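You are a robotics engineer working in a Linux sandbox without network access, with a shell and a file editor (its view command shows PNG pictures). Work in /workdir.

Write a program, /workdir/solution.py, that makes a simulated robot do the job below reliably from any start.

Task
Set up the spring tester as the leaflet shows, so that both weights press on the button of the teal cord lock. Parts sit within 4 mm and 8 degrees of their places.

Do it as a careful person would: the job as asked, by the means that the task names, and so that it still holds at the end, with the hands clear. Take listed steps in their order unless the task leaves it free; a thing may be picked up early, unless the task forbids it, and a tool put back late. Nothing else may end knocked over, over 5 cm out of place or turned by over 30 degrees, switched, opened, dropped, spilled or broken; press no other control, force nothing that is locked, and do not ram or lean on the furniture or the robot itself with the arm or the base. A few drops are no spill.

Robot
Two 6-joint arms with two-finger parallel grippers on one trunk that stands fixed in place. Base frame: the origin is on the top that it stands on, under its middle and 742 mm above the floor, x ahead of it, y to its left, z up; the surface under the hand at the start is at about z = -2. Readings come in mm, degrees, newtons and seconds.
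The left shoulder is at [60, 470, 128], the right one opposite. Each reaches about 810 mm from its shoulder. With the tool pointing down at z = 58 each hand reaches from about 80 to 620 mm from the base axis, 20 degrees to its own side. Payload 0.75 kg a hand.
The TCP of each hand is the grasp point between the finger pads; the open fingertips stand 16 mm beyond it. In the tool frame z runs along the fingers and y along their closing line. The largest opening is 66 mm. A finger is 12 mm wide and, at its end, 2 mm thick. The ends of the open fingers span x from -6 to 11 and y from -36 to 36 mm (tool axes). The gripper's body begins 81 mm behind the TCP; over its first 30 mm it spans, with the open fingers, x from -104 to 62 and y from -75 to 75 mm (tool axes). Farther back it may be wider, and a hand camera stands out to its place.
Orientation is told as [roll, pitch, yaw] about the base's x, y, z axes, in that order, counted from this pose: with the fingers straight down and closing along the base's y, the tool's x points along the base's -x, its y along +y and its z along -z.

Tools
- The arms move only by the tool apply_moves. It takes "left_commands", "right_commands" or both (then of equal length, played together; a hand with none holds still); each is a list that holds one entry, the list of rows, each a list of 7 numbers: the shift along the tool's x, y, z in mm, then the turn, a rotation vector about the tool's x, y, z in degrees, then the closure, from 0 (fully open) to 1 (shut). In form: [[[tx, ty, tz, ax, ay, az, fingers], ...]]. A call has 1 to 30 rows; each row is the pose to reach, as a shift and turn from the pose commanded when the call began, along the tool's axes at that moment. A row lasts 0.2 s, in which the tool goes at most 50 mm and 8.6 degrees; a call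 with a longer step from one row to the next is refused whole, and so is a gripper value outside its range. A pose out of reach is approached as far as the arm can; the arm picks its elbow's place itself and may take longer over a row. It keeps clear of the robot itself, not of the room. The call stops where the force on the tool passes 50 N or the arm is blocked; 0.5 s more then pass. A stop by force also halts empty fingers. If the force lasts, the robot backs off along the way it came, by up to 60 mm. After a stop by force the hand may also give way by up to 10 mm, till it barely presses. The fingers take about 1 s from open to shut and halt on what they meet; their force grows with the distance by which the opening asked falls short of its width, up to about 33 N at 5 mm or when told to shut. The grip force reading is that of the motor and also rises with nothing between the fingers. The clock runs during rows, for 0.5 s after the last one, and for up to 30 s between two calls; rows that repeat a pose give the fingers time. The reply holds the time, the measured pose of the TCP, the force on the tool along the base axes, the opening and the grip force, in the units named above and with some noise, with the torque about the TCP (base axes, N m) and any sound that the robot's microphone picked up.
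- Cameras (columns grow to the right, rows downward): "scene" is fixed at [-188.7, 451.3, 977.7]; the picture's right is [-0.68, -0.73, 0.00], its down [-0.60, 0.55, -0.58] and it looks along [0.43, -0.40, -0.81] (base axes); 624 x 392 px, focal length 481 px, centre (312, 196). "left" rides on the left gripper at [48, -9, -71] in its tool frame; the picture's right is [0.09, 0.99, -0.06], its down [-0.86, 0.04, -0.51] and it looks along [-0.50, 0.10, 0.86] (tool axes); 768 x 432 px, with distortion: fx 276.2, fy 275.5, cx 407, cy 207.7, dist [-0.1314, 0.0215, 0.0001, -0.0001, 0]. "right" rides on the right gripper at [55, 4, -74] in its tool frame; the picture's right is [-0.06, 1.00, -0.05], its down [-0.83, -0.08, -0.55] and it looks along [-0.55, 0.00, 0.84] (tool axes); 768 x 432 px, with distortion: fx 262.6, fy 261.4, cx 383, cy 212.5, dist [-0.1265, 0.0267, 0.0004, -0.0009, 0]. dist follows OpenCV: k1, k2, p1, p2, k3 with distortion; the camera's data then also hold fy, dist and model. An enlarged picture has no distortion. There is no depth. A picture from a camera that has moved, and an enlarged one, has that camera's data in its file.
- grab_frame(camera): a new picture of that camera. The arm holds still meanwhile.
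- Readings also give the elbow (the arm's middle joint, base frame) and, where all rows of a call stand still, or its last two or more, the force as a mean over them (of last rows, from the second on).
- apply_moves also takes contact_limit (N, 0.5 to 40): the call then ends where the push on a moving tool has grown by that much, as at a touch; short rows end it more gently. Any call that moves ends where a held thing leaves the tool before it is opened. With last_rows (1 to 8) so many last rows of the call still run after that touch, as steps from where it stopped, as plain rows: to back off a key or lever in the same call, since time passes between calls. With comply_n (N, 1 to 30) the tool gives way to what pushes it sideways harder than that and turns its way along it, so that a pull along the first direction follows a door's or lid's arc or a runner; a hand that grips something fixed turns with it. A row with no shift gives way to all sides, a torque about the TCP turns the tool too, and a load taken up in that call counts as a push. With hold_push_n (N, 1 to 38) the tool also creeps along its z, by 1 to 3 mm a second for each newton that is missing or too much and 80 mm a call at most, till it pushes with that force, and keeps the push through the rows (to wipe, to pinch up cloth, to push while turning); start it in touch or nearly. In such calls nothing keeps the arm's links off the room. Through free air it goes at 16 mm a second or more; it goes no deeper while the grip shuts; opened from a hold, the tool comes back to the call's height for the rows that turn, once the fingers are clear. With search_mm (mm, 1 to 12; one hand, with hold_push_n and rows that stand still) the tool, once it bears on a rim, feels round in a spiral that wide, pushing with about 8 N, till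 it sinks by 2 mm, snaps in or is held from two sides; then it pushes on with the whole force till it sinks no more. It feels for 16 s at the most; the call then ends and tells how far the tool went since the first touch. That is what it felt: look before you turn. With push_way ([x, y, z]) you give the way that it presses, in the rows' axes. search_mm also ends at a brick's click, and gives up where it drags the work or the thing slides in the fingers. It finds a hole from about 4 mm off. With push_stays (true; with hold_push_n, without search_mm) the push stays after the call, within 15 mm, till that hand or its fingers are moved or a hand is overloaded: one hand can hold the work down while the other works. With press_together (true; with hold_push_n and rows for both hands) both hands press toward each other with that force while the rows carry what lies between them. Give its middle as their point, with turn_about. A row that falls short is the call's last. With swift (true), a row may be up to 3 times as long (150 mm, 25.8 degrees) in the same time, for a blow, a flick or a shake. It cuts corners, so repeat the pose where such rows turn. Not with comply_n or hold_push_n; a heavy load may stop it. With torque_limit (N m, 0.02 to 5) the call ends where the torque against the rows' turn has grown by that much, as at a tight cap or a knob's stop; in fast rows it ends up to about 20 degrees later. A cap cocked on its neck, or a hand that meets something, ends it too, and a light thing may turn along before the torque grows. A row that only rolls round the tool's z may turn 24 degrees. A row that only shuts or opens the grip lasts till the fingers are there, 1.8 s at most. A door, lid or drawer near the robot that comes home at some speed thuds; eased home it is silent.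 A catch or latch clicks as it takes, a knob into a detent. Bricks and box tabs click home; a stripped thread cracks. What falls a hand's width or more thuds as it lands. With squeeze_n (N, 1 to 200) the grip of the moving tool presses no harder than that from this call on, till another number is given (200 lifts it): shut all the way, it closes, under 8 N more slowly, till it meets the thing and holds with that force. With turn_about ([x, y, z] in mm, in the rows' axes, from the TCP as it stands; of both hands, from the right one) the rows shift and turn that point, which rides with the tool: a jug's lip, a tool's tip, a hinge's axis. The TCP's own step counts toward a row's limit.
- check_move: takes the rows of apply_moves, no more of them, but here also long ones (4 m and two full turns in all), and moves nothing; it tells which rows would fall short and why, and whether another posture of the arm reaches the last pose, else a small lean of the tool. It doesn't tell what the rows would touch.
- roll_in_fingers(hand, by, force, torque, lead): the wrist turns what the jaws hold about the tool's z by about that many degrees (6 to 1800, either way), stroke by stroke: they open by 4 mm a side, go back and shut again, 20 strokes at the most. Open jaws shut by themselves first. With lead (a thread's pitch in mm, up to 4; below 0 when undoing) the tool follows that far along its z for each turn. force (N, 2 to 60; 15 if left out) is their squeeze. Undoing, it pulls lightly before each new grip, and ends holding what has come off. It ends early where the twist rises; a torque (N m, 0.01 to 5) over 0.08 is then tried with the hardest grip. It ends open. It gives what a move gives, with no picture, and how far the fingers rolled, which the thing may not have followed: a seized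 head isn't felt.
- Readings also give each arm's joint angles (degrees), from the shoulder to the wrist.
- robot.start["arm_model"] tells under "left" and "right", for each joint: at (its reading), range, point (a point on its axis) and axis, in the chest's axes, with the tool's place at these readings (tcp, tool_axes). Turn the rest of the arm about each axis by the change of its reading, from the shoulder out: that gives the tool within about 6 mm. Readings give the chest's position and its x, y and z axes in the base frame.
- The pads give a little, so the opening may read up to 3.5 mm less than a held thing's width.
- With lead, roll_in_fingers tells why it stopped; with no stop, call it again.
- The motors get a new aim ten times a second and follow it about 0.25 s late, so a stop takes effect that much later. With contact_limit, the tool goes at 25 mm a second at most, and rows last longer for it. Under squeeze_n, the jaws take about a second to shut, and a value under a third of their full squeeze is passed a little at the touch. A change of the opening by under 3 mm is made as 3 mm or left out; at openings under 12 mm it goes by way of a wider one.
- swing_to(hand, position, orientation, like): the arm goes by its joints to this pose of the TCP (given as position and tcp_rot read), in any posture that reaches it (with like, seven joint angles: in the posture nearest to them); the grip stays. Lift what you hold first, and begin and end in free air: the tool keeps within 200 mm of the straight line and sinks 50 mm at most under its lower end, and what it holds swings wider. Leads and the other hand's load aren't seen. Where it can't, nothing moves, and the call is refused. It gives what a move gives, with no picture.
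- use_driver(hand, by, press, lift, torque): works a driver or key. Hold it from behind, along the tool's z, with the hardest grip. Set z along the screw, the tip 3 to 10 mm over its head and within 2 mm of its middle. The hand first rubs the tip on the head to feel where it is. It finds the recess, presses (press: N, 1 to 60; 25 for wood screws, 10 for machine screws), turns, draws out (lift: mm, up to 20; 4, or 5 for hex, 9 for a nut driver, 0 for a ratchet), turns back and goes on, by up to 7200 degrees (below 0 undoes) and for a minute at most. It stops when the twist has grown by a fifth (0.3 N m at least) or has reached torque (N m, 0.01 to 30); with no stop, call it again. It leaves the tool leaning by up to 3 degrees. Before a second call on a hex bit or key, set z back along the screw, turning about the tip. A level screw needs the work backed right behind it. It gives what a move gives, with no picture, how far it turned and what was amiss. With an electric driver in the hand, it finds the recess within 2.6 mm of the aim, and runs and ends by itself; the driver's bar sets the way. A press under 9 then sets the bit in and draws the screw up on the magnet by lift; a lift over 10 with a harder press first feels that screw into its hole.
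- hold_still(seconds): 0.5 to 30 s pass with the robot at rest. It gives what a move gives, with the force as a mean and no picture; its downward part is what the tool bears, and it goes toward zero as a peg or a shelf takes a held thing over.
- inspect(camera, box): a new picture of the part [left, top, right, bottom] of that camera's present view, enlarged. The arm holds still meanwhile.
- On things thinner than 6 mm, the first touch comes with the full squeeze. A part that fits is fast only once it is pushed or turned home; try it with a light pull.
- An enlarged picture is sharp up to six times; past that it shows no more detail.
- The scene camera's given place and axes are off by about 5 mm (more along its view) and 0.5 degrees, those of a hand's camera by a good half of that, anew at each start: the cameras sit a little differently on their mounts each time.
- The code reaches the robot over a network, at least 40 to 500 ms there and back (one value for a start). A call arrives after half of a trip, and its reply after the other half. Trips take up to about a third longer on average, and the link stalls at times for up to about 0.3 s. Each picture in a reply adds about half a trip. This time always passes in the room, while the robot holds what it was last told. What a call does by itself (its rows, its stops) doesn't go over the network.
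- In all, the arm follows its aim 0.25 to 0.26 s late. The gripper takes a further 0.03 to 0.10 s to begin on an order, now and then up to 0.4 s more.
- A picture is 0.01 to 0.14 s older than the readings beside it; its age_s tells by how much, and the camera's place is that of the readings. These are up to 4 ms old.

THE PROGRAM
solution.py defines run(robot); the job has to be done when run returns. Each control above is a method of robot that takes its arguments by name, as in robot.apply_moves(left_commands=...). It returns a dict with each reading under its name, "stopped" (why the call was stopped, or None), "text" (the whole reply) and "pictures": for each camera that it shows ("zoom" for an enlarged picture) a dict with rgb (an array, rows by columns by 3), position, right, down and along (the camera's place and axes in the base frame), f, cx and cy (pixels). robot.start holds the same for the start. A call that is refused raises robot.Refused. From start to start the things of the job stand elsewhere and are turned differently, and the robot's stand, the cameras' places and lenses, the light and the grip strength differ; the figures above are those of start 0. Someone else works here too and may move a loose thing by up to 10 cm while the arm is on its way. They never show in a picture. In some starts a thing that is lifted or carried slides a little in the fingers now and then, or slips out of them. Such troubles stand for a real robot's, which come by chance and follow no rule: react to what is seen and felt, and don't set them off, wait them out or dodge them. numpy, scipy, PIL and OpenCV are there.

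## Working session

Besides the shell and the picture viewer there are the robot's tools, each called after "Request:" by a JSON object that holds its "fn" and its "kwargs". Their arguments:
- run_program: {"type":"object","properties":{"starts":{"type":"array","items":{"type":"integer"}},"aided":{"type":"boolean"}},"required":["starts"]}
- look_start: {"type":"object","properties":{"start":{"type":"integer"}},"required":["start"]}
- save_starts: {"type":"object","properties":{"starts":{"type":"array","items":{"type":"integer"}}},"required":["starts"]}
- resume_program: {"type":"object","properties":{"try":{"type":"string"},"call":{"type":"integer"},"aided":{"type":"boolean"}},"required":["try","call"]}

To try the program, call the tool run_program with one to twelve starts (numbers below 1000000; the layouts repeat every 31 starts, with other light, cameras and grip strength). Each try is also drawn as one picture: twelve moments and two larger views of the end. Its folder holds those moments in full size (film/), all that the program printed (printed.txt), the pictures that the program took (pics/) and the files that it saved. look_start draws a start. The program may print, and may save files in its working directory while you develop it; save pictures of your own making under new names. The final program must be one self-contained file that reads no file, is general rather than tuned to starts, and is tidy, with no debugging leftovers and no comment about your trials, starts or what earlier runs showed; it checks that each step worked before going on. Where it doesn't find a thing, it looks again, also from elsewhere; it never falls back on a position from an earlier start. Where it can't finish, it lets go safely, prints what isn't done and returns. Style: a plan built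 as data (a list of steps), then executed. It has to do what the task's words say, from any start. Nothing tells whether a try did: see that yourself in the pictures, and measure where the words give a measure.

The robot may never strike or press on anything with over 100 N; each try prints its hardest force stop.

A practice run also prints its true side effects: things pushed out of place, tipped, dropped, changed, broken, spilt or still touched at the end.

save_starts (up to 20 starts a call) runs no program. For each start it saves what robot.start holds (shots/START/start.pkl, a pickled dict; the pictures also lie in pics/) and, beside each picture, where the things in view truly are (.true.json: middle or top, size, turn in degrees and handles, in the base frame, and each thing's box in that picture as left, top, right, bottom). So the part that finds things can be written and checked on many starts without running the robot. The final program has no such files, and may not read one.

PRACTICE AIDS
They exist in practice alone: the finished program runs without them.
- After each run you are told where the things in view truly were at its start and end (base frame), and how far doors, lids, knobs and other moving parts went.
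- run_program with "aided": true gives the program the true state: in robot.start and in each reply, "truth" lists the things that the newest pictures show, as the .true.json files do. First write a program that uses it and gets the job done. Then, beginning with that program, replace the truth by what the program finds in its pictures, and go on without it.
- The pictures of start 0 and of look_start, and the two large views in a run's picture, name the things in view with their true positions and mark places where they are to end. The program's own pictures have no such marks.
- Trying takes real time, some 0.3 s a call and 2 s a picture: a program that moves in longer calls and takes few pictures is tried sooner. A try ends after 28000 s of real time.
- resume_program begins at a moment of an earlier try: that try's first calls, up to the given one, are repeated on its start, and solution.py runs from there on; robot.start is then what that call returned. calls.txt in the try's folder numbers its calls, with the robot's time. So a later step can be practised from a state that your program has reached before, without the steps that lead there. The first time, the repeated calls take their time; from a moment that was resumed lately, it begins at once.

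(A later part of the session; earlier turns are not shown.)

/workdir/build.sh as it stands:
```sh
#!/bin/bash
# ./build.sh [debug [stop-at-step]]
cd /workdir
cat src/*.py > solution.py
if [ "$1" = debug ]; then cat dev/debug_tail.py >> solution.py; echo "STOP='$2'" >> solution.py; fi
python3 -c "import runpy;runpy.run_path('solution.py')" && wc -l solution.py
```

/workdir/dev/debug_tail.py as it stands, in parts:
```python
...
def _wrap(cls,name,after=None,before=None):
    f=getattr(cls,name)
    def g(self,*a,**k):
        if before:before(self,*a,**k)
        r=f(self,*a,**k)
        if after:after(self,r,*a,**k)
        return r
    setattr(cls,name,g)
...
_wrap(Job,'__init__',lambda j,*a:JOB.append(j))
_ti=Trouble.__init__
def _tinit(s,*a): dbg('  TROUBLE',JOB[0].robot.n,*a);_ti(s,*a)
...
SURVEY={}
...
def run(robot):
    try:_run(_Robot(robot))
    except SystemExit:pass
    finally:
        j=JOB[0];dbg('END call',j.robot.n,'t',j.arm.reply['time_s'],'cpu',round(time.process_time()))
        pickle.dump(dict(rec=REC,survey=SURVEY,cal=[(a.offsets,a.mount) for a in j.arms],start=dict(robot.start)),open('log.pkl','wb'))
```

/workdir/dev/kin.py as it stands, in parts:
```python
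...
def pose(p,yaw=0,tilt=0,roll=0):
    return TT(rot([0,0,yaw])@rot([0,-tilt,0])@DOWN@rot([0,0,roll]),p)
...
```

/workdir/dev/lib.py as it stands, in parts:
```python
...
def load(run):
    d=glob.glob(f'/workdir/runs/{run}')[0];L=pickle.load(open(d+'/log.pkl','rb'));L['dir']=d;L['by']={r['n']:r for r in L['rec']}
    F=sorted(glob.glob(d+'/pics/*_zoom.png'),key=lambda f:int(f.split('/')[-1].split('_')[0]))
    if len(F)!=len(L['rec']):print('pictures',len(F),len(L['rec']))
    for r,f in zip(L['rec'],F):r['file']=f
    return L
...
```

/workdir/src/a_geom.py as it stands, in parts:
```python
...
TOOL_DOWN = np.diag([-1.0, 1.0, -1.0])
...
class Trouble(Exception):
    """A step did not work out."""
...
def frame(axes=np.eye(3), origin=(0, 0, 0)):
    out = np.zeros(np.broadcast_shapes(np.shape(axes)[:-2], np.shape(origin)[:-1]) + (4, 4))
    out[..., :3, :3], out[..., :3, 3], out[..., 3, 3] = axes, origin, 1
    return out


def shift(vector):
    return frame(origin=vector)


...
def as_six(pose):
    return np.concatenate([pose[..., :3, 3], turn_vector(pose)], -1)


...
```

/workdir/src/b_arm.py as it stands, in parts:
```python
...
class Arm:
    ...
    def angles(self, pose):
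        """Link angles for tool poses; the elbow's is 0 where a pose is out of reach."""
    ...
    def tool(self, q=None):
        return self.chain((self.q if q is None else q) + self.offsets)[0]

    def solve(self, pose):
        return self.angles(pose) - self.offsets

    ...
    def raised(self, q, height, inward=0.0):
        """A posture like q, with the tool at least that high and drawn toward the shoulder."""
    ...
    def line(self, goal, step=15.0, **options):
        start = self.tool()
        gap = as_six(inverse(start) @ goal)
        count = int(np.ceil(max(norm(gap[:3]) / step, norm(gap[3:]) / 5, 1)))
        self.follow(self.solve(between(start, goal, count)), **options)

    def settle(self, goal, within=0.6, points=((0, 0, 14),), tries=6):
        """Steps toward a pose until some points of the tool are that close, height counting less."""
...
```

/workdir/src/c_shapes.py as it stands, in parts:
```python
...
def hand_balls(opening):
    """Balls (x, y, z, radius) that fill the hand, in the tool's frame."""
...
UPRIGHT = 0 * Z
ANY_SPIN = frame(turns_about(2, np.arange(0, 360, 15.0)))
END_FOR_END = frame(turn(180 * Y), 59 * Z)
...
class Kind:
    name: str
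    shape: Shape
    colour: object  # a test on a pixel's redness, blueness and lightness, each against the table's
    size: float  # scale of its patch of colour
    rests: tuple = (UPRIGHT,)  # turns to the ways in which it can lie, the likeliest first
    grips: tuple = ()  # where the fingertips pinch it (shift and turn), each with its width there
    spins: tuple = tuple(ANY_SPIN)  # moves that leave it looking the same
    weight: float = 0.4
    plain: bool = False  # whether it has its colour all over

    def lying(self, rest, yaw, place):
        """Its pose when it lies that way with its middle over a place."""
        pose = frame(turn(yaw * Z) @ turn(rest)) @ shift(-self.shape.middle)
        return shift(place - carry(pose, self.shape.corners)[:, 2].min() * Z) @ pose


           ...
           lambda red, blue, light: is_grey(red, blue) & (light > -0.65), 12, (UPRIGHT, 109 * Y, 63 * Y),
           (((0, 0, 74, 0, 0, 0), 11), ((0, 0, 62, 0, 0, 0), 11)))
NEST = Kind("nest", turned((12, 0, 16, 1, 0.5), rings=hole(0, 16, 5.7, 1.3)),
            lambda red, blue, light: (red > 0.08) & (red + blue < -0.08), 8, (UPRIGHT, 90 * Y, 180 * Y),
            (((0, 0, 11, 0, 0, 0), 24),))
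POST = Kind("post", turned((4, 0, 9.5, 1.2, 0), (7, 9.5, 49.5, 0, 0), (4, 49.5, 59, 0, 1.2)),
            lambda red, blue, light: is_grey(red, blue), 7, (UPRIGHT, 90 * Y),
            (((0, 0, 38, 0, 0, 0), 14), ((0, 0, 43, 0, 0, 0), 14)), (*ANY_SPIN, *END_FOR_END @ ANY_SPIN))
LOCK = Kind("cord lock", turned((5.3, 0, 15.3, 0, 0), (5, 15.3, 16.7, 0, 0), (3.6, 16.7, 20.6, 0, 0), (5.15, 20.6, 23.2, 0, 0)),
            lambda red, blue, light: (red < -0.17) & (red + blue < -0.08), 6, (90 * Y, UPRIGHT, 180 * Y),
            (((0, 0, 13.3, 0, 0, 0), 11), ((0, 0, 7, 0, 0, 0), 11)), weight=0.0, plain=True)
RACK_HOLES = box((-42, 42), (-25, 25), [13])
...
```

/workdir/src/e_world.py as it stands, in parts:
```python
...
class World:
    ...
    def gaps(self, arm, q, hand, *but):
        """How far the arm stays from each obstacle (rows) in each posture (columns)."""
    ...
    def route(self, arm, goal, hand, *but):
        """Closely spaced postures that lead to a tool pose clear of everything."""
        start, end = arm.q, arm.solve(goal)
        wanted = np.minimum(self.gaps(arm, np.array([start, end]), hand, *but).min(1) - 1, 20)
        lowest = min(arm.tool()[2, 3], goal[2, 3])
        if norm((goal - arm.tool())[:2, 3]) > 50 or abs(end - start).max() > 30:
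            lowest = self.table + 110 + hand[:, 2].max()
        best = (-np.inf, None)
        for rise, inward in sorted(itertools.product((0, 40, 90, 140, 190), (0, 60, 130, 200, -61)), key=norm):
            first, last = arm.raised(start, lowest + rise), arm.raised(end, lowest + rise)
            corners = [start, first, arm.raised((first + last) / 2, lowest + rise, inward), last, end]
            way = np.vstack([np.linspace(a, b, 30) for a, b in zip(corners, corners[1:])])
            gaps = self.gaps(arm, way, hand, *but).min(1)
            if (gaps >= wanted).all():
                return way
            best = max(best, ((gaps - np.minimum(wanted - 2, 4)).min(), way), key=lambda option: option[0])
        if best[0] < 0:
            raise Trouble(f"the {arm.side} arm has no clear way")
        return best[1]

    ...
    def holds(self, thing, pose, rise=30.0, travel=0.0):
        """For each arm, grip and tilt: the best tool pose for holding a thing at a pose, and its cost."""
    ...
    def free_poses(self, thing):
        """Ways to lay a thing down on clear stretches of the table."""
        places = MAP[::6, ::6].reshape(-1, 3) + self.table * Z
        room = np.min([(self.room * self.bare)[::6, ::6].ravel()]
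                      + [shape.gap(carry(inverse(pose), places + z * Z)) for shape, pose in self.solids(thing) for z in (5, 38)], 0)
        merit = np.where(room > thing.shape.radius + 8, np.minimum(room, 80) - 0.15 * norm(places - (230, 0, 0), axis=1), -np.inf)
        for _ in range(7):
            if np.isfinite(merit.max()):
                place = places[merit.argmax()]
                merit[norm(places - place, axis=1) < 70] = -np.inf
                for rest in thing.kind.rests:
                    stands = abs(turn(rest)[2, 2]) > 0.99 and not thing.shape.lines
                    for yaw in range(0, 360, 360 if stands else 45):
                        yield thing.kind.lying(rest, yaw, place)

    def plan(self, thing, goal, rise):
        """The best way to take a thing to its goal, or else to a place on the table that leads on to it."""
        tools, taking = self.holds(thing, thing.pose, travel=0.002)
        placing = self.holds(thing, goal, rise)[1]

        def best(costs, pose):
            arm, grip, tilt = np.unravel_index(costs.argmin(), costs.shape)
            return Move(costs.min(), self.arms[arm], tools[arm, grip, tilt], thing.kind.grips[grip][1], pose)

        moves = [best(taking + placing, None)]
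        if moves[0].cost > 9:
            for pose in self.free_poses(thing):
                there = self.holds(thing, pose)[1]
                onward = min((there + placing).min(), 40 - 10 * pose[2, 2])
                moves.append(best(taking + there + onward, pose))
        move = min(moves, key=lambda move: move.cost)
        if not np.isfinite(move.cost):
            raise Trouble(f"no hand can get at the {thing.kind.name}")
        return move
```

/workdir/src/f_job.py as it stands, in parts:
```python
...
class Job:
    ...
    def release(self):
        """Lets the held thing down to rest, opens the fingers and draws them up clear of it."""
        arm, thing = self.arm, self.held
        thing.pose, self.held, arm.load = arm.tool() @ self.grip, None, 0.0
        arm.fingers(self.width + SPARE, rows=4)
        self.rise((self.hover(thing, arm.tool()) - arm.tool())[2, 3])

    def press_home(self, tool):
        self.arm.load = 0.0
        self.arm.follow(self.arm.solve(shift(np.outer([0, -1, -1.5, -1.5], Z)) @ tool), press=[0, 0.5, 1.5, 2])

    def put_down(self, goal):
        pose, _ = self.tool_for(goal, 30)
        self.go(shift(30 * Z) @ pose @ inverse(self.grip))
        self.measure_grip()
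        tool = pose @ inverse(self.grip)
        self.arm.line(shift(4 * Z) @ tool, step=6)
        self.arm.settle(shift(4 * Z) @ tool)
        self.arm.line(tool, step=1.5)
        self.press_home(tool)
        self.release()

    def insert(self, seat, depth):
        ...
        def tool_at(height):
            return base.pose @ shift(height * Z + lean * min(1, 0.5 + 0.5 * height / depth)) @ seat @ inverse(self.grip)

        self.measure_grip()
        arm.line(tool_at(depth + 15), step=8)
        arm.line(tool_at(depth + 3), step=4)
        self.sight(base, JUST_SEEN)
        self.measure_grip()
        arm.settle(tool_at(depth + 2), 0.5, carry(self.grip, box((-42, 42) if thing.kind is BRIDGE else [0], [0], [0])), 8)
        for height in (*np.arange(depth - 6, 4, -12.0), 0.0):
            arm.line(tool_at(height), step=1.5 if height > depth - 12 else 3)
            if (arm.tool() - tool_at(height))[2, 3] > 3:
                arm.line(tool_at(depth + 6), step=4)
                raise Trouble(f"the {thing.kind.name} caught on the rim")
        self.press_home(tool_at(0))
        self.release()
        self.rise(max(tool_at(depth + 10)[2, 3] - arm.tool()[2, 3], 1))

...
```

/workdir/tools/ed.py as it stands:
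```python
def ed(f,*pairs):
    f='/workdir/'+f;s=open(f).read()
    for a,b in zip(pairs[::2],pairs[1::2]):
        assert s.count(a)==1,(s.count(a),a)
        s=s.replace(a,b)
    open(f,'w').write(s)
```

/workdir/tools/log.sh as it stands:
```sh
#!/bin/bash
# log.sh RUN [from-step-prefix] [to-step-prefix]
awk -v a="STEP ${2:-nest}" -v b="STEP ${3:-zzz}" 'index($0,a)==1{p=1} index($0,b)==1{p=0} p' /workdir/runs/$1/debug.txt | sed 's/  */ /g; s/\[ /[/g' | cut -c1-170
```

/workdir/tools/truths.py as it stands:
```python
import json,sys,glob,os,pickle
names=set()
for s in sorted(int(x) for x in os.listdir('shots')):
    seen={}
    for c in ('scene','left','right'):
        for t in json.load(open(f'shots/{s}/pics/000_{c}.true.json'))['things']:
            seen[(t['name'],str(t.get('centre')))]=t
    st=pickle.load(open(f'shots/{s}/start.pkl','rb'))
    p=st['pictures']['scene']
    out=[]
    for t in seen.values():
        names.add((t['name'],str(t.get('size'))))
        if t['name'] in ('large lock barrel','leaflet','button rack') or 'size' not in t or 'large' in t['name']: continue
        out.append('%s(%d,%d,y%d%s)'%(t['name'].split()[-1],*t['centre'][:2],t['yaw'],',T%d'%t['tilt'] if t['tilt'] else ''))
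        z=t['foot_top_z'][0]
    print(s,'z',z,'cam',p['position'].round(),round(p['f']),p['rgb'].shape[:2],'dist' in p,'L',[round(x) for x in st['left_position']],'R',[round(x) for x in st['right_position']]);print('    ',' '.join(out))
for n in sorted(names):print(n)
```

View /workdir/v/a.png

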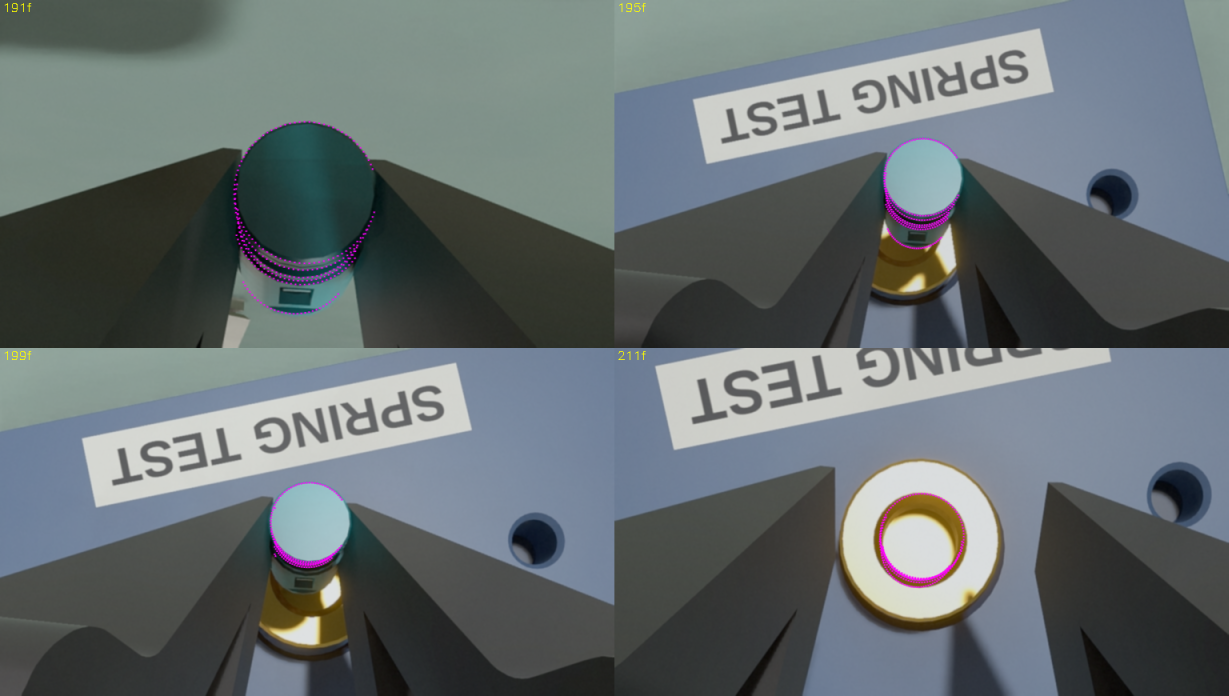

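```bash
cd /workdir && cat >> dev/lib.py <<'EOF'
class Fake:
    def __init__(s,start): s.start=start
def job_of(L):
    j=Job(Fake(L['start']));w=j.world;S=L['survey']
    for a,(o,m) in zip(j.arms,L['cal']):
        a.offsets,a.mount=o,m;a.q=a.solve(frame(TOOL_DOWN,(320,.9*a.shoulder[1],330)))
    for t,(n,p,s) in zip(w.things,S['things']):t.pose,t.score=p,s
    w.seen,w.bare,w.room,w.leaflets,w.table,w.clutter_height=S['seen'],S['bare'],S['room'].astype(float),S['leaflets'],S['table'],42.
    return j
EOF
cat > /tmp/r.py <<'EOF'
exec(open('/workdir/dev/lib.py').read())
L=load('012_start2');j=job_of(L);w=j.world;a=j.arms[0]
a.q=np.array([-81,-50,67,0,65,17.]);end=np.array([-43,-89,127,-8,50,84.]);T=shift(45*Z)@a.tool(end)
hand=hand_balls(24)
for h in(0,100,130,160,200,260):
    q=a.raised(a.solve(T),h);print(h,q.round(),w.gaps(a,q[None],hand).ravel().round())
print([as_six(p).round() for p in w.leaflets])
EOF
python3 /tmp/r.py; python3 tools/truths.py | head -30
```

```text
0 [-43. -94. 122.  -7.  60.  82.] [ 89.   9. 180.  64. 241.  30. 345. 302. 402. 151. 240.  32.  18. 350. 511.  93. 475.]
100 [-43. -94. 122.  -7.  60.  82.] [ 89.   9. 180.  64. 241.  31. 345. 302. 402. 152. 240.  32.  19. 350. 511.  93. 475.]
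130 [-43. -97. 118.  -7.  67.  81.] [119.   0. 180.  76. 261.  38. 361. 318. 417. 176. 253.  58.  49. 368. 515.  99. 466.]
160 [-43. -99. 113.  -6.  73.  80.] [149.  -6. 186.  78. 281.  66. 379. 330. 433. 189. 267.  85.  79. 387. 521. 107. 459.]
200 [ -43. -100.  107.   -6.   81.   79.] [189. -10. 198.  77. 310. 105. 395. 348. 457. 209. 289. 123. 118. 403. 529. 120. 451.]
260 [ -43. -100.   95.   -6.   92.   78.] [243. -10. 198.  77. 342. 164. 422. 380. 497. 247. 328. 182. 178. 433. 546. 147. 444.]
[array([ 435., -510.,   -3.,    0.,    0.,  -10.]), array([516.,  63.,  -3.,   0.,   0.,   0.])]
0 z -2.0 cam [-189.  451.  978.] 481 (392, 624) False L [301, 404, 339] R [394, -470, 201]
     base(85,132,y-62) nest(316,24,y-153) lock(250,152,y-35,T90) post(308,350,y-25) post(354,368,y-52) bridge(384,136,y19) rod(289,318,y-3) weight(156,-151,y64) weight(216,-34,y-130) rack(220,-333,y-54) rack(346,320,y-68)
1 z -5.0 cam [ 30. 124. 933.] 439 (392, 624) False L [298, 332, 270] R [286, 7, 206]
     base(232,82,y-88) nest(156,240,y-152) lock(289,91,y-42,T90) post(275,329,y-178) post(324,320,y37) bridge(362,151,y-108) rod(429,281,y118) weight(357,-87,y7) weight(446,79,y-110) rack(291,283,y-101) rack(171,-334,y-119)
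2 z -3.0 cam [ 122. -139.  965.] 491 (392, 624) False L [330, 126, 209] R [320, -148, 210]
     base(170,-63,y-48) nest(381,81,y-73) lock(322,-85,y53,T90) post(231,282,y127) post(280,272,y54) bridge(377,-110,y77) rod(175,75,y157) weight(331,-36,y6) weight(212,-189,y-50) rack(248,236,y-101) rack(263,-367,y-123)
3 z -8.0 cam [-68.  68. 941.] 469 (392, 624) False L [386, 374, 233] R [286, -9, 203]
     base(162,150,y31) nest(187,-9,y154) lock(408,285,y-40,T90) post(284,374,y-172) post(316,335,y-42) bridge(281,9,y-120) rod(361,-50,y13) weight(363,140,y1) weight(240,-159,y88) rack(268,328,y-141) rack(212,-328,y-146)
4 z -9.0 cam [ 114. -776.  575.] 520 (392, 624) False L [304, 182, 268] R [335, -106, 204]
     base(157,-58,y-82) nest(171,-275,y152) lock(251,223,y-136,T90) post(314,191,y-18) post(360,171,y91) bridge(357,-231,y-113) rod(394,78,y-98) weight(289,-99,y-150) weight(363,-111,y168) rack(320,143,y-114)
5 z -8.0 cam [ -699. -1486.  1217.] 538 (392, 624) False L [339, 245, 255] R [283, -48, 203]
     base(284,76,y11) nest(92,-2,y48) lock(278,-55,y134,T90) post(253,249,y-20) post(302,259,y-114) bridge(85,-158,y54) rod(158,259,y-163) weight(167,49,y-160) weight(376,-97,y-128) rack(286,213,y-79) rack(256,-383,y-47)
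6 z -3.0 cam [-171.  368.  855.] 538 (392, 624) False L [354, 222, 238] R [280, -62, 245]
     base(138,-10,y-155) nest(279,-241,y-163) lock(284,-55,y-26,T90) post(276,226,y-20) post(323,244,y-53) bridge(282,1,y102) rod(70,116,y176) weight(405,-150,y-164) weight(366,45,y79) rack(314,196,y-70)
7 z -4.0 cam [-299. -438.  704.] 538 (392, 624) False L [350, 38, 207] R [286, -306, 310]
     base(204,-109,y78) nest(69,-153,y-78) lock(253,-177,y149,T90) post(155,224,y45) post(201,243,y177) bridge(231,72,y176) rod(321,-71,y-3) weight(342,-177,y-23) weight(245,-274,y-108) rack(194,194,y-68) rack(201,-427,y-88)
8 z -4.0 cam [-475.  286.  764.] 538 (392, 624) False L [406, 432, 231] R [394, -470, 202]
     base(229,55,y-141) nest(330,150,y39) lock(91,258,y-89,T90) post(153,240,y155) post(201,254,y-140) bridge(321,-65,y29) rod(291,257,y-158) weight(326,-165,y-127) rack(300,-310,y-28) rack(189,207,y-73)
9 z -3.0 cam [-258. -546.  650.] 538 (392, 624) False L [346, 68, 209] R [297, -190, 286]
     base(254,-49,y-156) nest(125,-118,y117) lock(375,-88,y43,T90) post(174,247,y41) post(224,246,y47) bridge(401,-150,y-7) rod(412,27,y161) weight(316,-242,y9) weight(378,-322,y82) rack(198,205,y-92) rack(272,-515,y-108)
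10 z -3.0 cam [-259. -335.  666.] 425 (392, 624) False L [305, 287, 336] R [286, -16, 236]
     base(310,131,y-113) nest(129,80,y-144) lock(411,33,y45,T90) post(175,297,y25) post(210,334,y78) bridge(309,-41,y76) rod(233,-72,y-47) weight(403,-110,y-79) weight(47,-108,y32) rack(223,287,y-43)
11 z -2.0 cam [-371. -598. 1019.] 538 (392, 624) False L [341, 90, 246] R [306, -176, 262]
     base(261,-78,y70) nest(124,-80,y-99) lock(319,-101,y-170,T90) post(321,200,y-147) post(370,192,y98) bridge(279,-243,y-159) rod(212,175,y-166) weight(62,-263,y-146) weight(168,-219,y101) rack(338,155,y-100) rack(254,-476,y-98)
12 z -8.0 cam [-256. -669. 1046.] 538 (392, 624) False L [348, 275, 232] R [286, -14, 203]
     base(258,35,y80) nest(66,-221,y26) lock(262,-120,y176,T90) post(290,274,y64) post(338,259,y105) bridge(299,-133,y55) rod(61,207,y70) weight(81,130,y-50) weight(358,35,y-14) rack(302,227,y-107) rack(307,-385,y-74)
13 z -4.0 cam [-374.  354.  719.] 538 (392, 624) False L [332, 255, 284] R [281, -58, 239]
     base(288,24,y-160) nest(99,-74,y-86) lock(114,66,y24,T90) post(234,191,y89) post(280,208,y178) bridge(233,-125,y-162) rod(221,296,y-148) weight(77,-259,y179) weight(335,-215,y92) rack(272,160,y-70) rack(272,-431,y-45)
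14 z -10.0 cam [-380. -579. 1449.] 538 (392, 624) False L [362, 469, 278] R [287, 11, 201]
     base(142,212,y163) nest(58,273,y68) post(288,412,y129) post(338,408,y7) bridge(223,-118,y154) rod(281,131,y142) weight(312,258,y161) weight(281,4,y163) rack(309,368,y-94) rack(119,-312,y-117)
```

```bash
cd /workdir && cat > /tmp/e.py <<'EOF'
exec(open('/workdir/tools/ed.py').read())
ed('src/e_world.py',
'''        for rise, inward in sorted(itertools.product((0, 40, 90, 140, 190), (0, 60, 130, 200, -61)), key=norm):
            first, last = arm.raised(start, lowest + rise), arm.raised(end, lowest + rise)
''','''        detours = itertools.product((0, 40, 90, 140, 190), (0, 60, 130, 200, -61), *[(0, -35, -80)] * 2)
        for rise, inward, *ends in sorted(detours, key=norm):
            first, last = arm.raised(start, lowest + rise, ends[0]), arm.raised(end, lowest + rise, ends[1])
''',
'''                for rest in thing.kind.rests:
                    stands''','''                for rest in thing.kind.parks:
                    stands''',
'''        placing = self.holds(thing, goal, rise)[1]
''','''        placing = self.holds(thing, goal, rise)
        placing = placing[1] + 60 * placing[0][..., 2, 0] ** 4
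''',
'''            for pose in self.free_poses(thing):
                there = self.holds(thing, pose)[1]
                onward = min((there + placing).min(), 40 - 10 * pose[2, 2])
                moves.append(best(taking + there + onward, pose))
''','''            relays = [(pose, self.holds(thing, pose)[1] + 1.5) for pose in self.free_poses(thing)]
            for _ in range(3):
                placing = np.min([placing] + [there + (there + placing).min() for _, there in relays], 0)
            moves += [best(taking + there + (there + placing).min(), pose) for pose, there in relays]
''')
ed('src/c_shapes.py',
'''    weight: float = 0.4
''','''    parks: tuple = (UPRIGHT,)  # the rests in which it may be put down on the table
    weight: float = 0.4
''',
'''((0, 0, 62, 0, 0, 0), 11)))''','''((0, 0, 62, 0, 0, 0), 11)), parks=(109 * Y,))''',
'''(((0, 0, 11, 0, 0, 0), 24),))''','''(((0, 0, 11, 0, 0, 0), 24),), parks=(UPRIGHT, 90 * Y))''',
'''*END_FOR_END @ ANY_SPIN))''','''*END_FOR_END @ ANY_SPIN), (90 * Y,))''',
'''weight=0.0, plain=True''','''parks=(UPRIGHT, 90 * Y), weight=0.0, plain=True''')
ed('src/f_job.py',
'''        self.arm.line(shift(4 * Z) @ tool, step=6)
        self.arm.settle(shift(4 * Z) @ tool)
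        self.arm.line(tool, step=1.5)
        self.press_home(tool)
        self.release()
''','''        self.lower(lambda height: shift(height * Z) @ tool, np.arange(8, -16, -2.5))
        self.release()
''',
'''    def put_down(self, goal):''','''    def lower(self, tool_at, heights):
        """Steps down through heights until something holds the hand up, and tells the height reached."""
        for height in heights:
            self.arm.line(tool_at(height), step=4)
            lag = (self.arm.tool() - tool_at(height))[2, 3]
            if lag > 3:
                break
        return height + lag

    def put_down(self, goal):''',
'''        for height in (*np.arange(depth - 6, 4, -12.0), 0.0):
            arm.line(tool_at(height), step=1.5 if height > depth - 12 else 3)
            if (arm.tool() - tool_at(height))[2, 3] > 3:
                arm.line(tool_at(depth + 6), step=4)
                raise Trouble(f"the {thing.kind.name} caught on the rim")
''','''        if self.lower(tool_at, [*np.arange(depth, max(depth - 7, 0.5), -2), *np.arange(depth - 12, 3, -8), 0]) > 3:
            arm.line(tool_at(depth + 6), step=4)
            raise Trouble(f"the {thing.kind.name} caught on the rim")
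''')
ed('dev/debug_tail.py',
'''_ti=Trouble''','''MOT=[]
_wrap(Arm,'send',lambda a,r,aims,*x,**k:MOT.append(dict(n=a.robot.n,side=a.side,q0=a._q0,q1=a.q,aims=a.angles(aims),trim=a.trim,load=a.load,f=a.reply[a.side+'_ft_force'],path=a._path,ways=a._ways)),lambda a,*x,**k:setattr(a,'_q0',a.q))
_wrap(Arm,'aims',None,lambda a,path,ways=0.,*x:(setattr(a,'_path',path),setattr(a,'_ways',ways)))
_ti=Trouble''','survey=SURVEY,','survey=SURVEY,mot=MOT,')
EOF
python3 /tmp/e.py && ./build.sh debug
```

```text
1331 solution.py
```

Request:
{"fn": "run_program", "kwargs": {"starts": [2,3], "aided": true}}

```text
start 2: the program ran to its end; ended at 1073 s after 656 calls; force stops 0; side effects: none; picture: runs/013_start2/film.png
truly, at the start (base frame, mm): tester base middle [170.0, -63.0, 6.0], turned -48.0 degrees; brass nest middle [381.0, 81.0, 5.0], turned -73.0 degrees; cord lock middle [322.0, -85.0, 2.0], turned 53.0 degrees; tester post middle [231.0, 282.0, 39.0], turned 127.0 degrees; tester post middle [280.0, 272.0, 39.0], turned 54.0 degrees; guide bridge middle [377.0, -110.0, 4.0], turned 77.0 degrees; push rod middle [175.0, 75.0, 42.0], turned 157.0 degrees; ring weight middle [331.0, -36.0, 6.0], turned 6.0 degrees; ring weight middle [212.0, -189.0, 6.0], turned -50.0 degrees; teal lock button middle [315.0, -94.0, 2.0], slid to -0.0 (shut 0.0, open 4.0); tester rack middle [248.0, 236.0, 8.0], turned -101.0 degrees; large lock barrel middle [283.0, -335.0, 22.0], turned -98.0 degrees; large lock barrel middle [263.0, -367.0, 22.0], turned -158.0 degrees; barrel rack middle [263.0, -367.0, 6.0], turned -123.0 degrees; leaflet middle [607.0, 55.0, 129.0], turned -91.0 degrees; large lock barrel middle [242.0, -399.0, 22.0], turned -113.0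 degrees
truly, at the end (base frame, mm): tester base middle [170.0, -63.0, 6.0], turned -48.0 degrees; brass nest middle [169.0, -62.0, 17.0], turned -79.0 degrees; cord lock middle [170.0, -63.0, 24.0], turned 149.0 degrees; tester post middle [198.0, -94.0, 35.0], turned 16.0 degrees; tester post middle [142.0, -32.0, 35.0], turned 17.0 degrees; guide bridge middle [170.0, -63.0, 62.0], turned 132.0 degrees; push rod middle [170.0, -64.0, 83.0], turned 143.0 degrees; ring weight middle [171.0, -64.0, 88.0], turned 18.0 degrees; ring weight middle [170.0, -64.0, 106.0], turned -4.0 degrees; large lock barrel middle [242.0, -399.0, 22.0], turned -113.0 degrees; large lock barrel middle [263.0, -367.0, 22.0], turned -158.0 degrees; large lock barrel middle [283.0, -335.0, 22.0], turned -98.0 degrees; leaflet middle [520.0, -528.0, 129.0], turned -101.0 degrees; barrel rack middle [263.0, -367.0, 6.0], turned -123.0 degrees; tester rack middle [248.0, 237.0, 8.0], turned -102.0 degrees
truly, parts that move: teal lock button slides from 0 (shut) to 4 (open) mm: -0 at the start, -0 to 3.8 on the way, 1.3 at the end
nest into the base's pocket: the right arm stopped: stopped in row 6 (right hand): the held thing left the tool; the commanded pose is now the measured one
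first post into the base: the post caught on the rim
first weight onto the rod: the weight is not seen in its seat
second weight onto the rod: the base is nowhere to be seen
The spring tester is set up.

start 3: the program ran to its end; ended at 1123 s after 580 calls; force stops 0; side effects: none; picture: runs/013_start3/film.png
truly, at the start (base frame, mm): tester base middle [162.0, 150.0, 1.0], turned 31.0 degrees; brass nest middle [187.0, -9.0, 0.0], turned 154.0 degrees; cord lock middle [408.0, 285.0, -2.0], turned -40.0 degrees; tester post middle [284.0, 374.0, 34.0], turned -172.0 degrees; tester post middle [316.0, 335.0, 34.0], turned -42.0 degrees; guide bridge middle [281.0, 9.0, -1.0], turned -120.0 degrees; push rod middle [361.0, -50.0, 38.0], turned 13.0 degrees; ring weight middle [363.0, 140.0, 1.0], turned 1.0 degrees; ring weight middle [240.0, -159.0, 1.0], turned 88.0 degrees; teal lock button middle [399.0, 292.0, -2.0], slid to -0.0 (shut 0.0, open 4.0); tester rack middle [268.0, 328.0, 3.0], turned -141.0 degrees; leaflet middle [547.0, 4.0, 125.0], turned -102.0 degrees; large lock barrel middle [244.0, -307.0, 18.0], turned -121.0 degrees; large lock barrel middle [212.0, -328.0, 18.0], turned 179.0 degrees; barrel rack middle [212.0, -328.0, 1.0], turned -146.0 degrees; large lock barrel middle [180.0, -349.0, 18.0], turned -136.0 degrees
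truly, at the end (base frame, mm): tester base middle [162.0, 150.0, 1.0], turned 31.0 degrees; brass nest middle [161.0, 150.0, 12.0], turned 158.0 degrees; cord lock middle [161.0, 150.0, 20.0], turned -163.0 degrees; tester post middle [126.0, 128.0, 30.0], turned 134.0 degrees; tester post middle [198.0, 172.0, 30.0], turned -90.0 degrees; guide bridge middle [162.0, 150.0, 57.0], turned -148.0 degrees; push rod middle [163.0, 150.0, 79.0], turned -15.0 degrees; ring weight middle [163.0, 149.0, 83.0], turned -25.0 degrees; ring weight middle [165.0, 150.0, 101.0], turned 60.0 degrees; leaflet middle [408.0, -554.0, 125.0], turned -118.0 degrees; large lock barrel middle [244.0, -307.0, 18.0], turned -121.0 degrees; large lock barrel middle [212.0, -328.0, 18.0], turned 179.0 degrees; tester rack middle [266.0, 328.0, 3.0], turned -140.0 degrees; large lock barrel middle [180.0, -349.0, 18.0], turned -136.0 degrees; barrel rack middle [212.0, -328.0, 1.0], turned -146.0 degrees; teal lock button middle [162.0, 150.0, 30.0], slid to 1.3 (shut 0.0, open 4.0)
truly, parts that move: teal lock button slides from 0 (shut) to 4 (open) mm: -0 at the start, -0 to 3.6 on the way, 1.3 at the end
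second weight onto the rod: the base is nowhere to be seen
The spring tester is set up.
```

View /workdir/runs/013_start2/film.png

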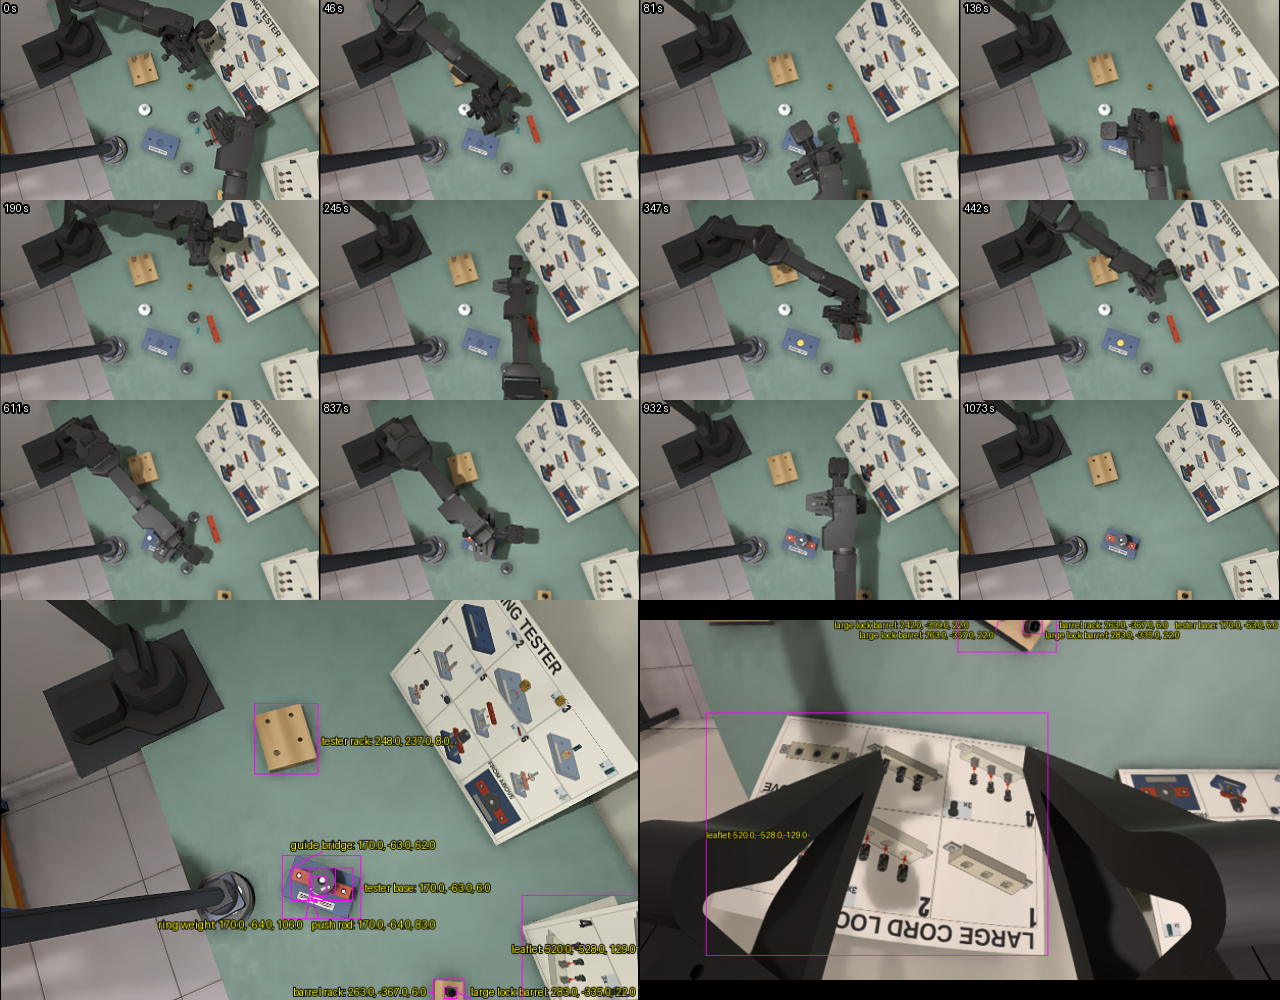

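```bash
cd /workdir && tools/log.sh 013_start2 nest "second post" | grep -v '^ line'
```

```text
STEP nest into the base's pocket call 116 t 229.0 cpu 41
 plan nest right 2.2 lean 15.0 [61. -19. 23. -4. 73. 3.] None 0.3 s
 go 118 right [382. 84. 50.] [61. -19. 16. -4. 79. 3.] off [-0. 0.1 1.2]
 sight 119 nest True 0.74 [3.38 0.72 2.32 -0.01 0.33 -0.03] at [385.7 85. 7.5] z[-0. 0. 1.] err [4.7 4. 2.5]
 plan nest right 2.3 lean 22.0 [60. -27. 40. -3. 56. 2.] None 0.2 s
 settle 3 [-0.85 0.05 1.14] [-0.13 -0.02 0.15]
 settle 1 [0.25 -0.48 0.04] [-0.08 0.23 0.15]
 !! 127 stopped in row 6 (right hand): the held thing left the tool; the commanded pose is now the measured one []
 TROUBLE 127 the right arm stopped: stopped in row 6 (right hand): the held thing left the tool; the commanded pose is now the measured one
 SEEK nest
 go 132 right [330. -44. 271.] [56. -50. 31. 3. 102. -30.] off [2.1 0.6 0.4]
 examine 134 nest 0.73 at [381.2 79.9 6.2] z[-0.01 0. 1. ] err [2.2 3.9 1.2]
 examine 135 nest 0.15 at [-37.4 176.7 14.5] z[0.09 1. 0. ] err [-416.4 100.7 9.5]
 plan nest left 1.6 lean 15.0 [-48. -48. 77. -12. 49. 55.] None 0.3 s
 go 136 right [320. -423. 330.] [11. -94. 75. -3. 110. 13.] off [-1.1 -0.3 1.6]
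 go 138 left [381. 81. 51.] [-48. -50. 76. -11. 53. 54.] off [0.2 -0.7 -2.3]
 sight 139 nest True 0.78 [-0.07 1.67 3.77 0.2 0. 0.03] at [381.1 81.6 9.9] z[-0.01 -0. 1. ] err [2.1 5.6 4.9]
 plan nest left 0.7 lean 7.0 [-50. -46. 71. -4. 58. 48.] None 0.2 s
 settle 4 [-0.46 0.69 -1.28] [0.18 0.18 -0.04]
 settle 6 [0.03 -0.93 -0.15] [-0.22 -0.11 -0.01]
 grip 154 [0.79, 0.78, 0.78] [-1.68 0.67 0.12 0.04 -0.23 0.05] 22.6 at [382. 78.6 35.6] z[-0.01 0.01 1. ] err [2. 4.6 5.6]
 go 155 left [173. -62. 56.] [-78. -41. 57. -1. 66. 19.] off [1. -0.6 0.8]
 sight 156 base True 0.76 [1.08 0.51 1.02 0.46 -0.43 0.12] at [174.3 -59.7 7.5] z[-0.01 -0.01 1. ] err [4.3 3.3 1.5]
 grip 157 [0.77, 0.76, 0.77] [0.01 0.01 0.03 0. 0.04 0. ] 22.6 at [174.4 -61. 39.3] z[0. 0. 1.] err [4.4 3. 1.3]
 sight 160 base True 0.8 [0.17 -0.08 0. 0.01 -0.02 0.04] at [174.4 -59.7 7.5] z[-0.01 -0.01 1. ] err [4.4 3.3 1.5]
 grip 161 [0.76, 0.76, 0.76] [0.02 -0. -0.02 -0. 0.07 0. ] 22.6 at [175. -60.6 29.2] z[-0.01 -0.01 1. ] err [5. 2.4 1.2]
 settle 8 [-0.64 0.89 -1.19] [0.22 0.12 0.06]
 home 174 [0.08 -0.27 -0.11] [-1.0, 2.1, 0.7]
 sight 178 base True 0.83 [-0.51 -0.13 -0.14 0.02 0. -0.04] at [173.9 -59.9 7.3] z[-0.01 -0.01 1. ] err [3.9 3.1 1.3]
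 sight 179 nest True 0.75 [-0.44 -0.53 -0.06 0.21 -0.06 0. ] at [174. -60.6 18.3] z[-0.01 -0.01 1. ] err [4. 2.4 1.3]
STEP cord lock into the nest, button up call 179 t 325.7 cpu 47
 plan cord lock left 11.8 lean 23.0 [-59. -21. 30. -21. 72. 78.] (array([276. , 71.6 , 2.76]), array([-0., -1., 0.])) 7.1 s
 go 181 left [324. -83. 42.] [-59. -22. 28. -20. 76. 76.] off [1.1 1.4 -3. ]
 sight 182 cord lock True 0.76 [1.04 0.21 5.55 0.01 -0.01 0.16] at [326.8 -80.8 5.2] z[-0.59 -0.81 0.01] err [4.8 4.2 3.2]
 plan cord lock left 10.7 lean 23.0 [-59. -21. 30. -21. 73. 77.] (array([276. , 71.6 , 2.76]), array([-0., -1., 0.])) 7.3 s
 settle 6 [0.64 -0.5 -1.46] [-0.11 -0.03 0.16]
 settle 0 [0.03 0.13 0.69] [-0.08 0.07 0.01]
 grip 193 [0.72, 0.71, 0.71] [-0.28 2.22 -0.97 -0.1 1.67 0.4 ] 9.8 at [328.1 -82. 34.5] z[-0.59 -0.8 -0.02] err [5.1 4. 3.5]
 go 194 left [276. 61. 49.] [-58. -62. 96. -21. 35. 53.] off [1.3 -1.4 1.2]
 grip 195 [0.73, 0.72, 0.72] [0. 0.03 -0.04 -0.07 0.05 -0.14] 9.8 at [277.4 61.8 34. ] z[0. -1. 0.01] err [2.4 4.8 3. ]
 plan cord lock left 6.8 lean -29.0 [-69. -26. 41. 13. 101. 26.] (array([348. , 78. , -2.54]), array([0., 0., 1.])) 7.9 s
 go 203 left [276. 47. 44.] [-69. -27. 39. 13. 104. 27.] off [-0.6 -1.2 -2. ]
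 sight 204 cord lock True 0.6 [-0.46 -2.14 -0.45 0.08 0. 0.53] at [276. 59.4 4.6] z[0.01 -1. 0.01] err [2. 2.4 2.6]
 plan cord lock left 6.4 lean -29.0 [-69. -25. 40. 12. 101. 26.] (array([348. , 78. , -2.54]), array([0., 0., 1.])) 7.9 s
 settle 2 [0.03 -0.44 -1.36] [-0.03 0.02 0.12]
 settle 1 [-0.04 -0.37 -0.82] [-0.1 0.25 -0.06]
 grip 212 [0.5, 0.52, 0.51] [0.56 0.35 -0.46 -0.09 -0.35 0.17] 10.1 at [275.9 59.5 32.2] z[0. -1. 0.02] err [1.9 2.5 3.2]
 go 214 left [340. 73. 52.] [-76. -36. 69. 58. 84. -121.] off [0.7 0.1 -0.6]
 grip 215 [0.36, 0.25, 0.29] [0.17 -0.06 0.21 -0.03 3.82 0.04] 10.1 at [348.4 78.3 34.7] z[0.06 0.04 1. ] err [1.4 4.3 2.7]
 plan cord lock left 1.0 lean 8.0 [-58. -47. 73. 9. 60. -71.] None 0.5 s
 go 223 left [349. 77. 60.] [-58. -50. 71. 9. 65. -70.] off [-2.7 0.6 0.2]
 sight 224 cord lock True 0.78 [-0.58 0.13 0.83 0.61 -0.24 0.16] at [347.7 76.2 8.6] z[-0.01 0. 1. ] err [0.7 4.2 3.6]
 plan cord lock left 0.7 lean 8.0 [-58. -48. 75. 9. 58. -56.] None 0.7 s
 go 225 left [349. 76. 61.] [-58. -51. 73. 9. 63. -56.] off [-2.1 -1.2 0.4]
 sight 226 cord lock True 0.79 [-0.1 -0.11 0.42 0.25 -0.17 0.07] at [347.6 76.1 9. ] z[-0.01 -0. 1. ] err [0.6 4.1 4. ]
 plan cord lock left 0.6 lean 8.0 [-58. -48. 75. 9. 58. -56.] None 0.5 s
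 settle 4 [-1.01 -0.18 -0.52] [-0.12 -0.06 -0.06]
 settle 3 [0.11 0.2 0.18] [0.02 0.08 0.15]
 grip 238 [0.64, 0.61, 0.64] [-0.73 0.68 1.17 -0.35 0.52 0.05] 10.1 at [346.9 78.2 39.1] z[0. -0.02 1. ] err [0.9 4.2 3.1]
 go 239 left [173. -60. 71.] [-80. -42. 55. 4. 69. -14.] off [3.2 0.9 -0.1]
 sight 240 base True 0.83 [-0.65 0.7 -0.03 0.16 0.02 -0.05] at [173.3 -59.2 7.3] z[-0.01 -0.01 1. ] err [3.3 3.8 1.3]
 grip 241 [0.73, 0.72, 0.74] [-0.14 0. 0.29 -0.03 0.29 0.01] 10.1 at [176.6 -58.8 48.9] z[-0.01 -0.02 1. ] err [3.6 2.2 -0.1]
 sight 244 base True 0.84 [0.25 -0.64 0.16 -0.05 -0.03 0.03] at [173.5 -59.8 7.5] z[-0.01 -0.01 1. ] err [3.5 3.2 1.5]
 grip 245 [0.75, 0.74, 0.75] [0.05 0.03 -0.1 -0.04 -0.14 0.01] 10.1 at [175.1 -60.4 38.7] z[-0.01 -0.01 1. ] err [4.1 2.6 -0.3]
 settle 8 [0.43 -0.57 -0.99] [-0.15 -0.19 0.16]
 home 259 [0.1 -0.12 -1.16] [0.4, 4.8, -1.4]
 sight 263 base True 0.79 [-0.63 0.29 -0.17 0.01 0.01 0. ] at [172.9 -59.5 7.3] z[-0.01 -0.01 1. ] err [2.9 3.5 1.3]
 sight 264 cord lock True 0.74 [-0.67 0.36 0.5 -0.87 -1.02 -0.02] at [172.9 -59.8 25.8] z[-0.03 0. 1. ] err [3.9 2.2 0.8]
STEP first post into the base call 264 t 491.3 cpu 84
 plan post left 0.4 lean 8.0 [-44. -85. 121. 4. 45. -14.] None 0.7 s
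 go 265 left [281. 275. 103.] [-44. -90. 117. 4. 54. -14.] off [-1.9 2.3 -1.2]
 sight 266 post True 0.72 [-1.72 0.16 6.43 0.69 -0.16 0.12] at [277.9 275.3 43.4] z[-0.01 -0. 1. ] err [-2.1 3.3 4.4]
 sight 267 rack True 0.89 [-0.59 -0.52 6.12 -0.19 -0.09 0.46] at [246.7 238.7 11.1] z[-0.01 0.01 1. ] err [-1.3 2.7 3.1]
 plan post left 0.1 lean 8.0 [-45. -86. 121. 5. 47. -16.] None 0.8 s
 settle 4 [-0.5 -0.76 -0.11] [-0.14 0.02 -0.18]
 settle 3 [0.52 0.21 -0.04] [0.19 -0.08 0.24]
 grip 279 [0.73, 0.72, 0.72] [-0.03 0.57 0.09 -0.16 0.1 0.02] 12.9 at [277.7 275.6 85.3] z[-0.01 -0. 1. ] err [-2.3 3.6 4.3]
 go 280 left [144. -31. 84.] [-83. -50. 66. 5. 66. -17.] off [1.6 -0.5 2.6]
 sight 281 base True 0.78 [0.95 -0.14 -0.33 0.02 -0.63 0.03] at [173.9 -59.6 7. ] z[-0.02 -0.01 1. ] err [3.9 3.4 1. ]
 grip 282 [0.71, 0.71, 0.71] [0.24 0.01 2.2 0.1 -0.14 -0.01] 12.9 at [145.7 -30.1 61.3] z[-0.01 -0. 1. ] err [2.7 2.9 1.3]
 sight 285 base True 0.77 [0.08 -0.01 -0.12 -0. -0.02 0.05] at [173.9 -59.7 6.9] z[-0.02 -0.01 1. ] err [3.9 3.3 0.9]
 grip 286 [0.73, 0.72, 0.72] [-0.01 -0.01 0.06 0.04 0.1 -0.01] 12.9 at [143.5 -30.7 49. ] z[-0.01 -0.01 1. ] err [3.5 2.3 1. ]
 settle 8 [-0.36 0.76 -0.05] [0.27 0.09 0.08]
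 TROUBLE 298 the post caught on the rim
 go 300 left [144. -31. 86.] [-83. -50. 66. 6. 67. -18.] off [0.2 0.7 2.3]
 sight 301 base True 0.77 [-0.01 0.1 0.22 0.01 0.01 0.01] at [173.9 -59.5 7.1] z[-0.02 -0.01 1. ] err [3.9 3.5 1.1]
 grip 302 [0.74, 0.73, 0.73] [-0.01 -0. 0.05 -0.02 0.07 0. ] 12.9 at [144.9 -29. 62.4] z[-0.02 -0.01 1. ] err [2.9 3. 1.4]
 sight 305 base True 0.75 [0.09 -0.09 -0.13 0.05 0.03 -0.08] at [174. -59.6 7. ] z[-0.02 -0.01 1. ] err [4. 3.4 1. ]
 grip 306 [0.74, 0.73, 0.73] [-0.01 0. 0.02 0.01 0.01 -0. ] 12.9 at [145.7 -29.8 49.5] z[-0.02 -0.01 1. ] err [3.7 3.2 1.5]
 settle 6 [-0.17 0.05 0.52] [0.11 -0. 0.05]
 home 318 [-0.07 -0.14 0.2 ] [0.8, -1.5, 2.0]
 sight 322 base True 0.81 [-0.18 0.04 -0. -0.01 0. -0.05] at [173.8 -59.6 7. ] z[-0.02 -0.01 1. ] err [3.8 3.4 1. ]
 sight 323 post True 0.79 [-0.09 0.5 0.5 -0.28 0.49 -0. ] at [144.6 -29.1 36.5] z[-0.01 -0.01 1. ] err [3.6 2.9 1.5]
```

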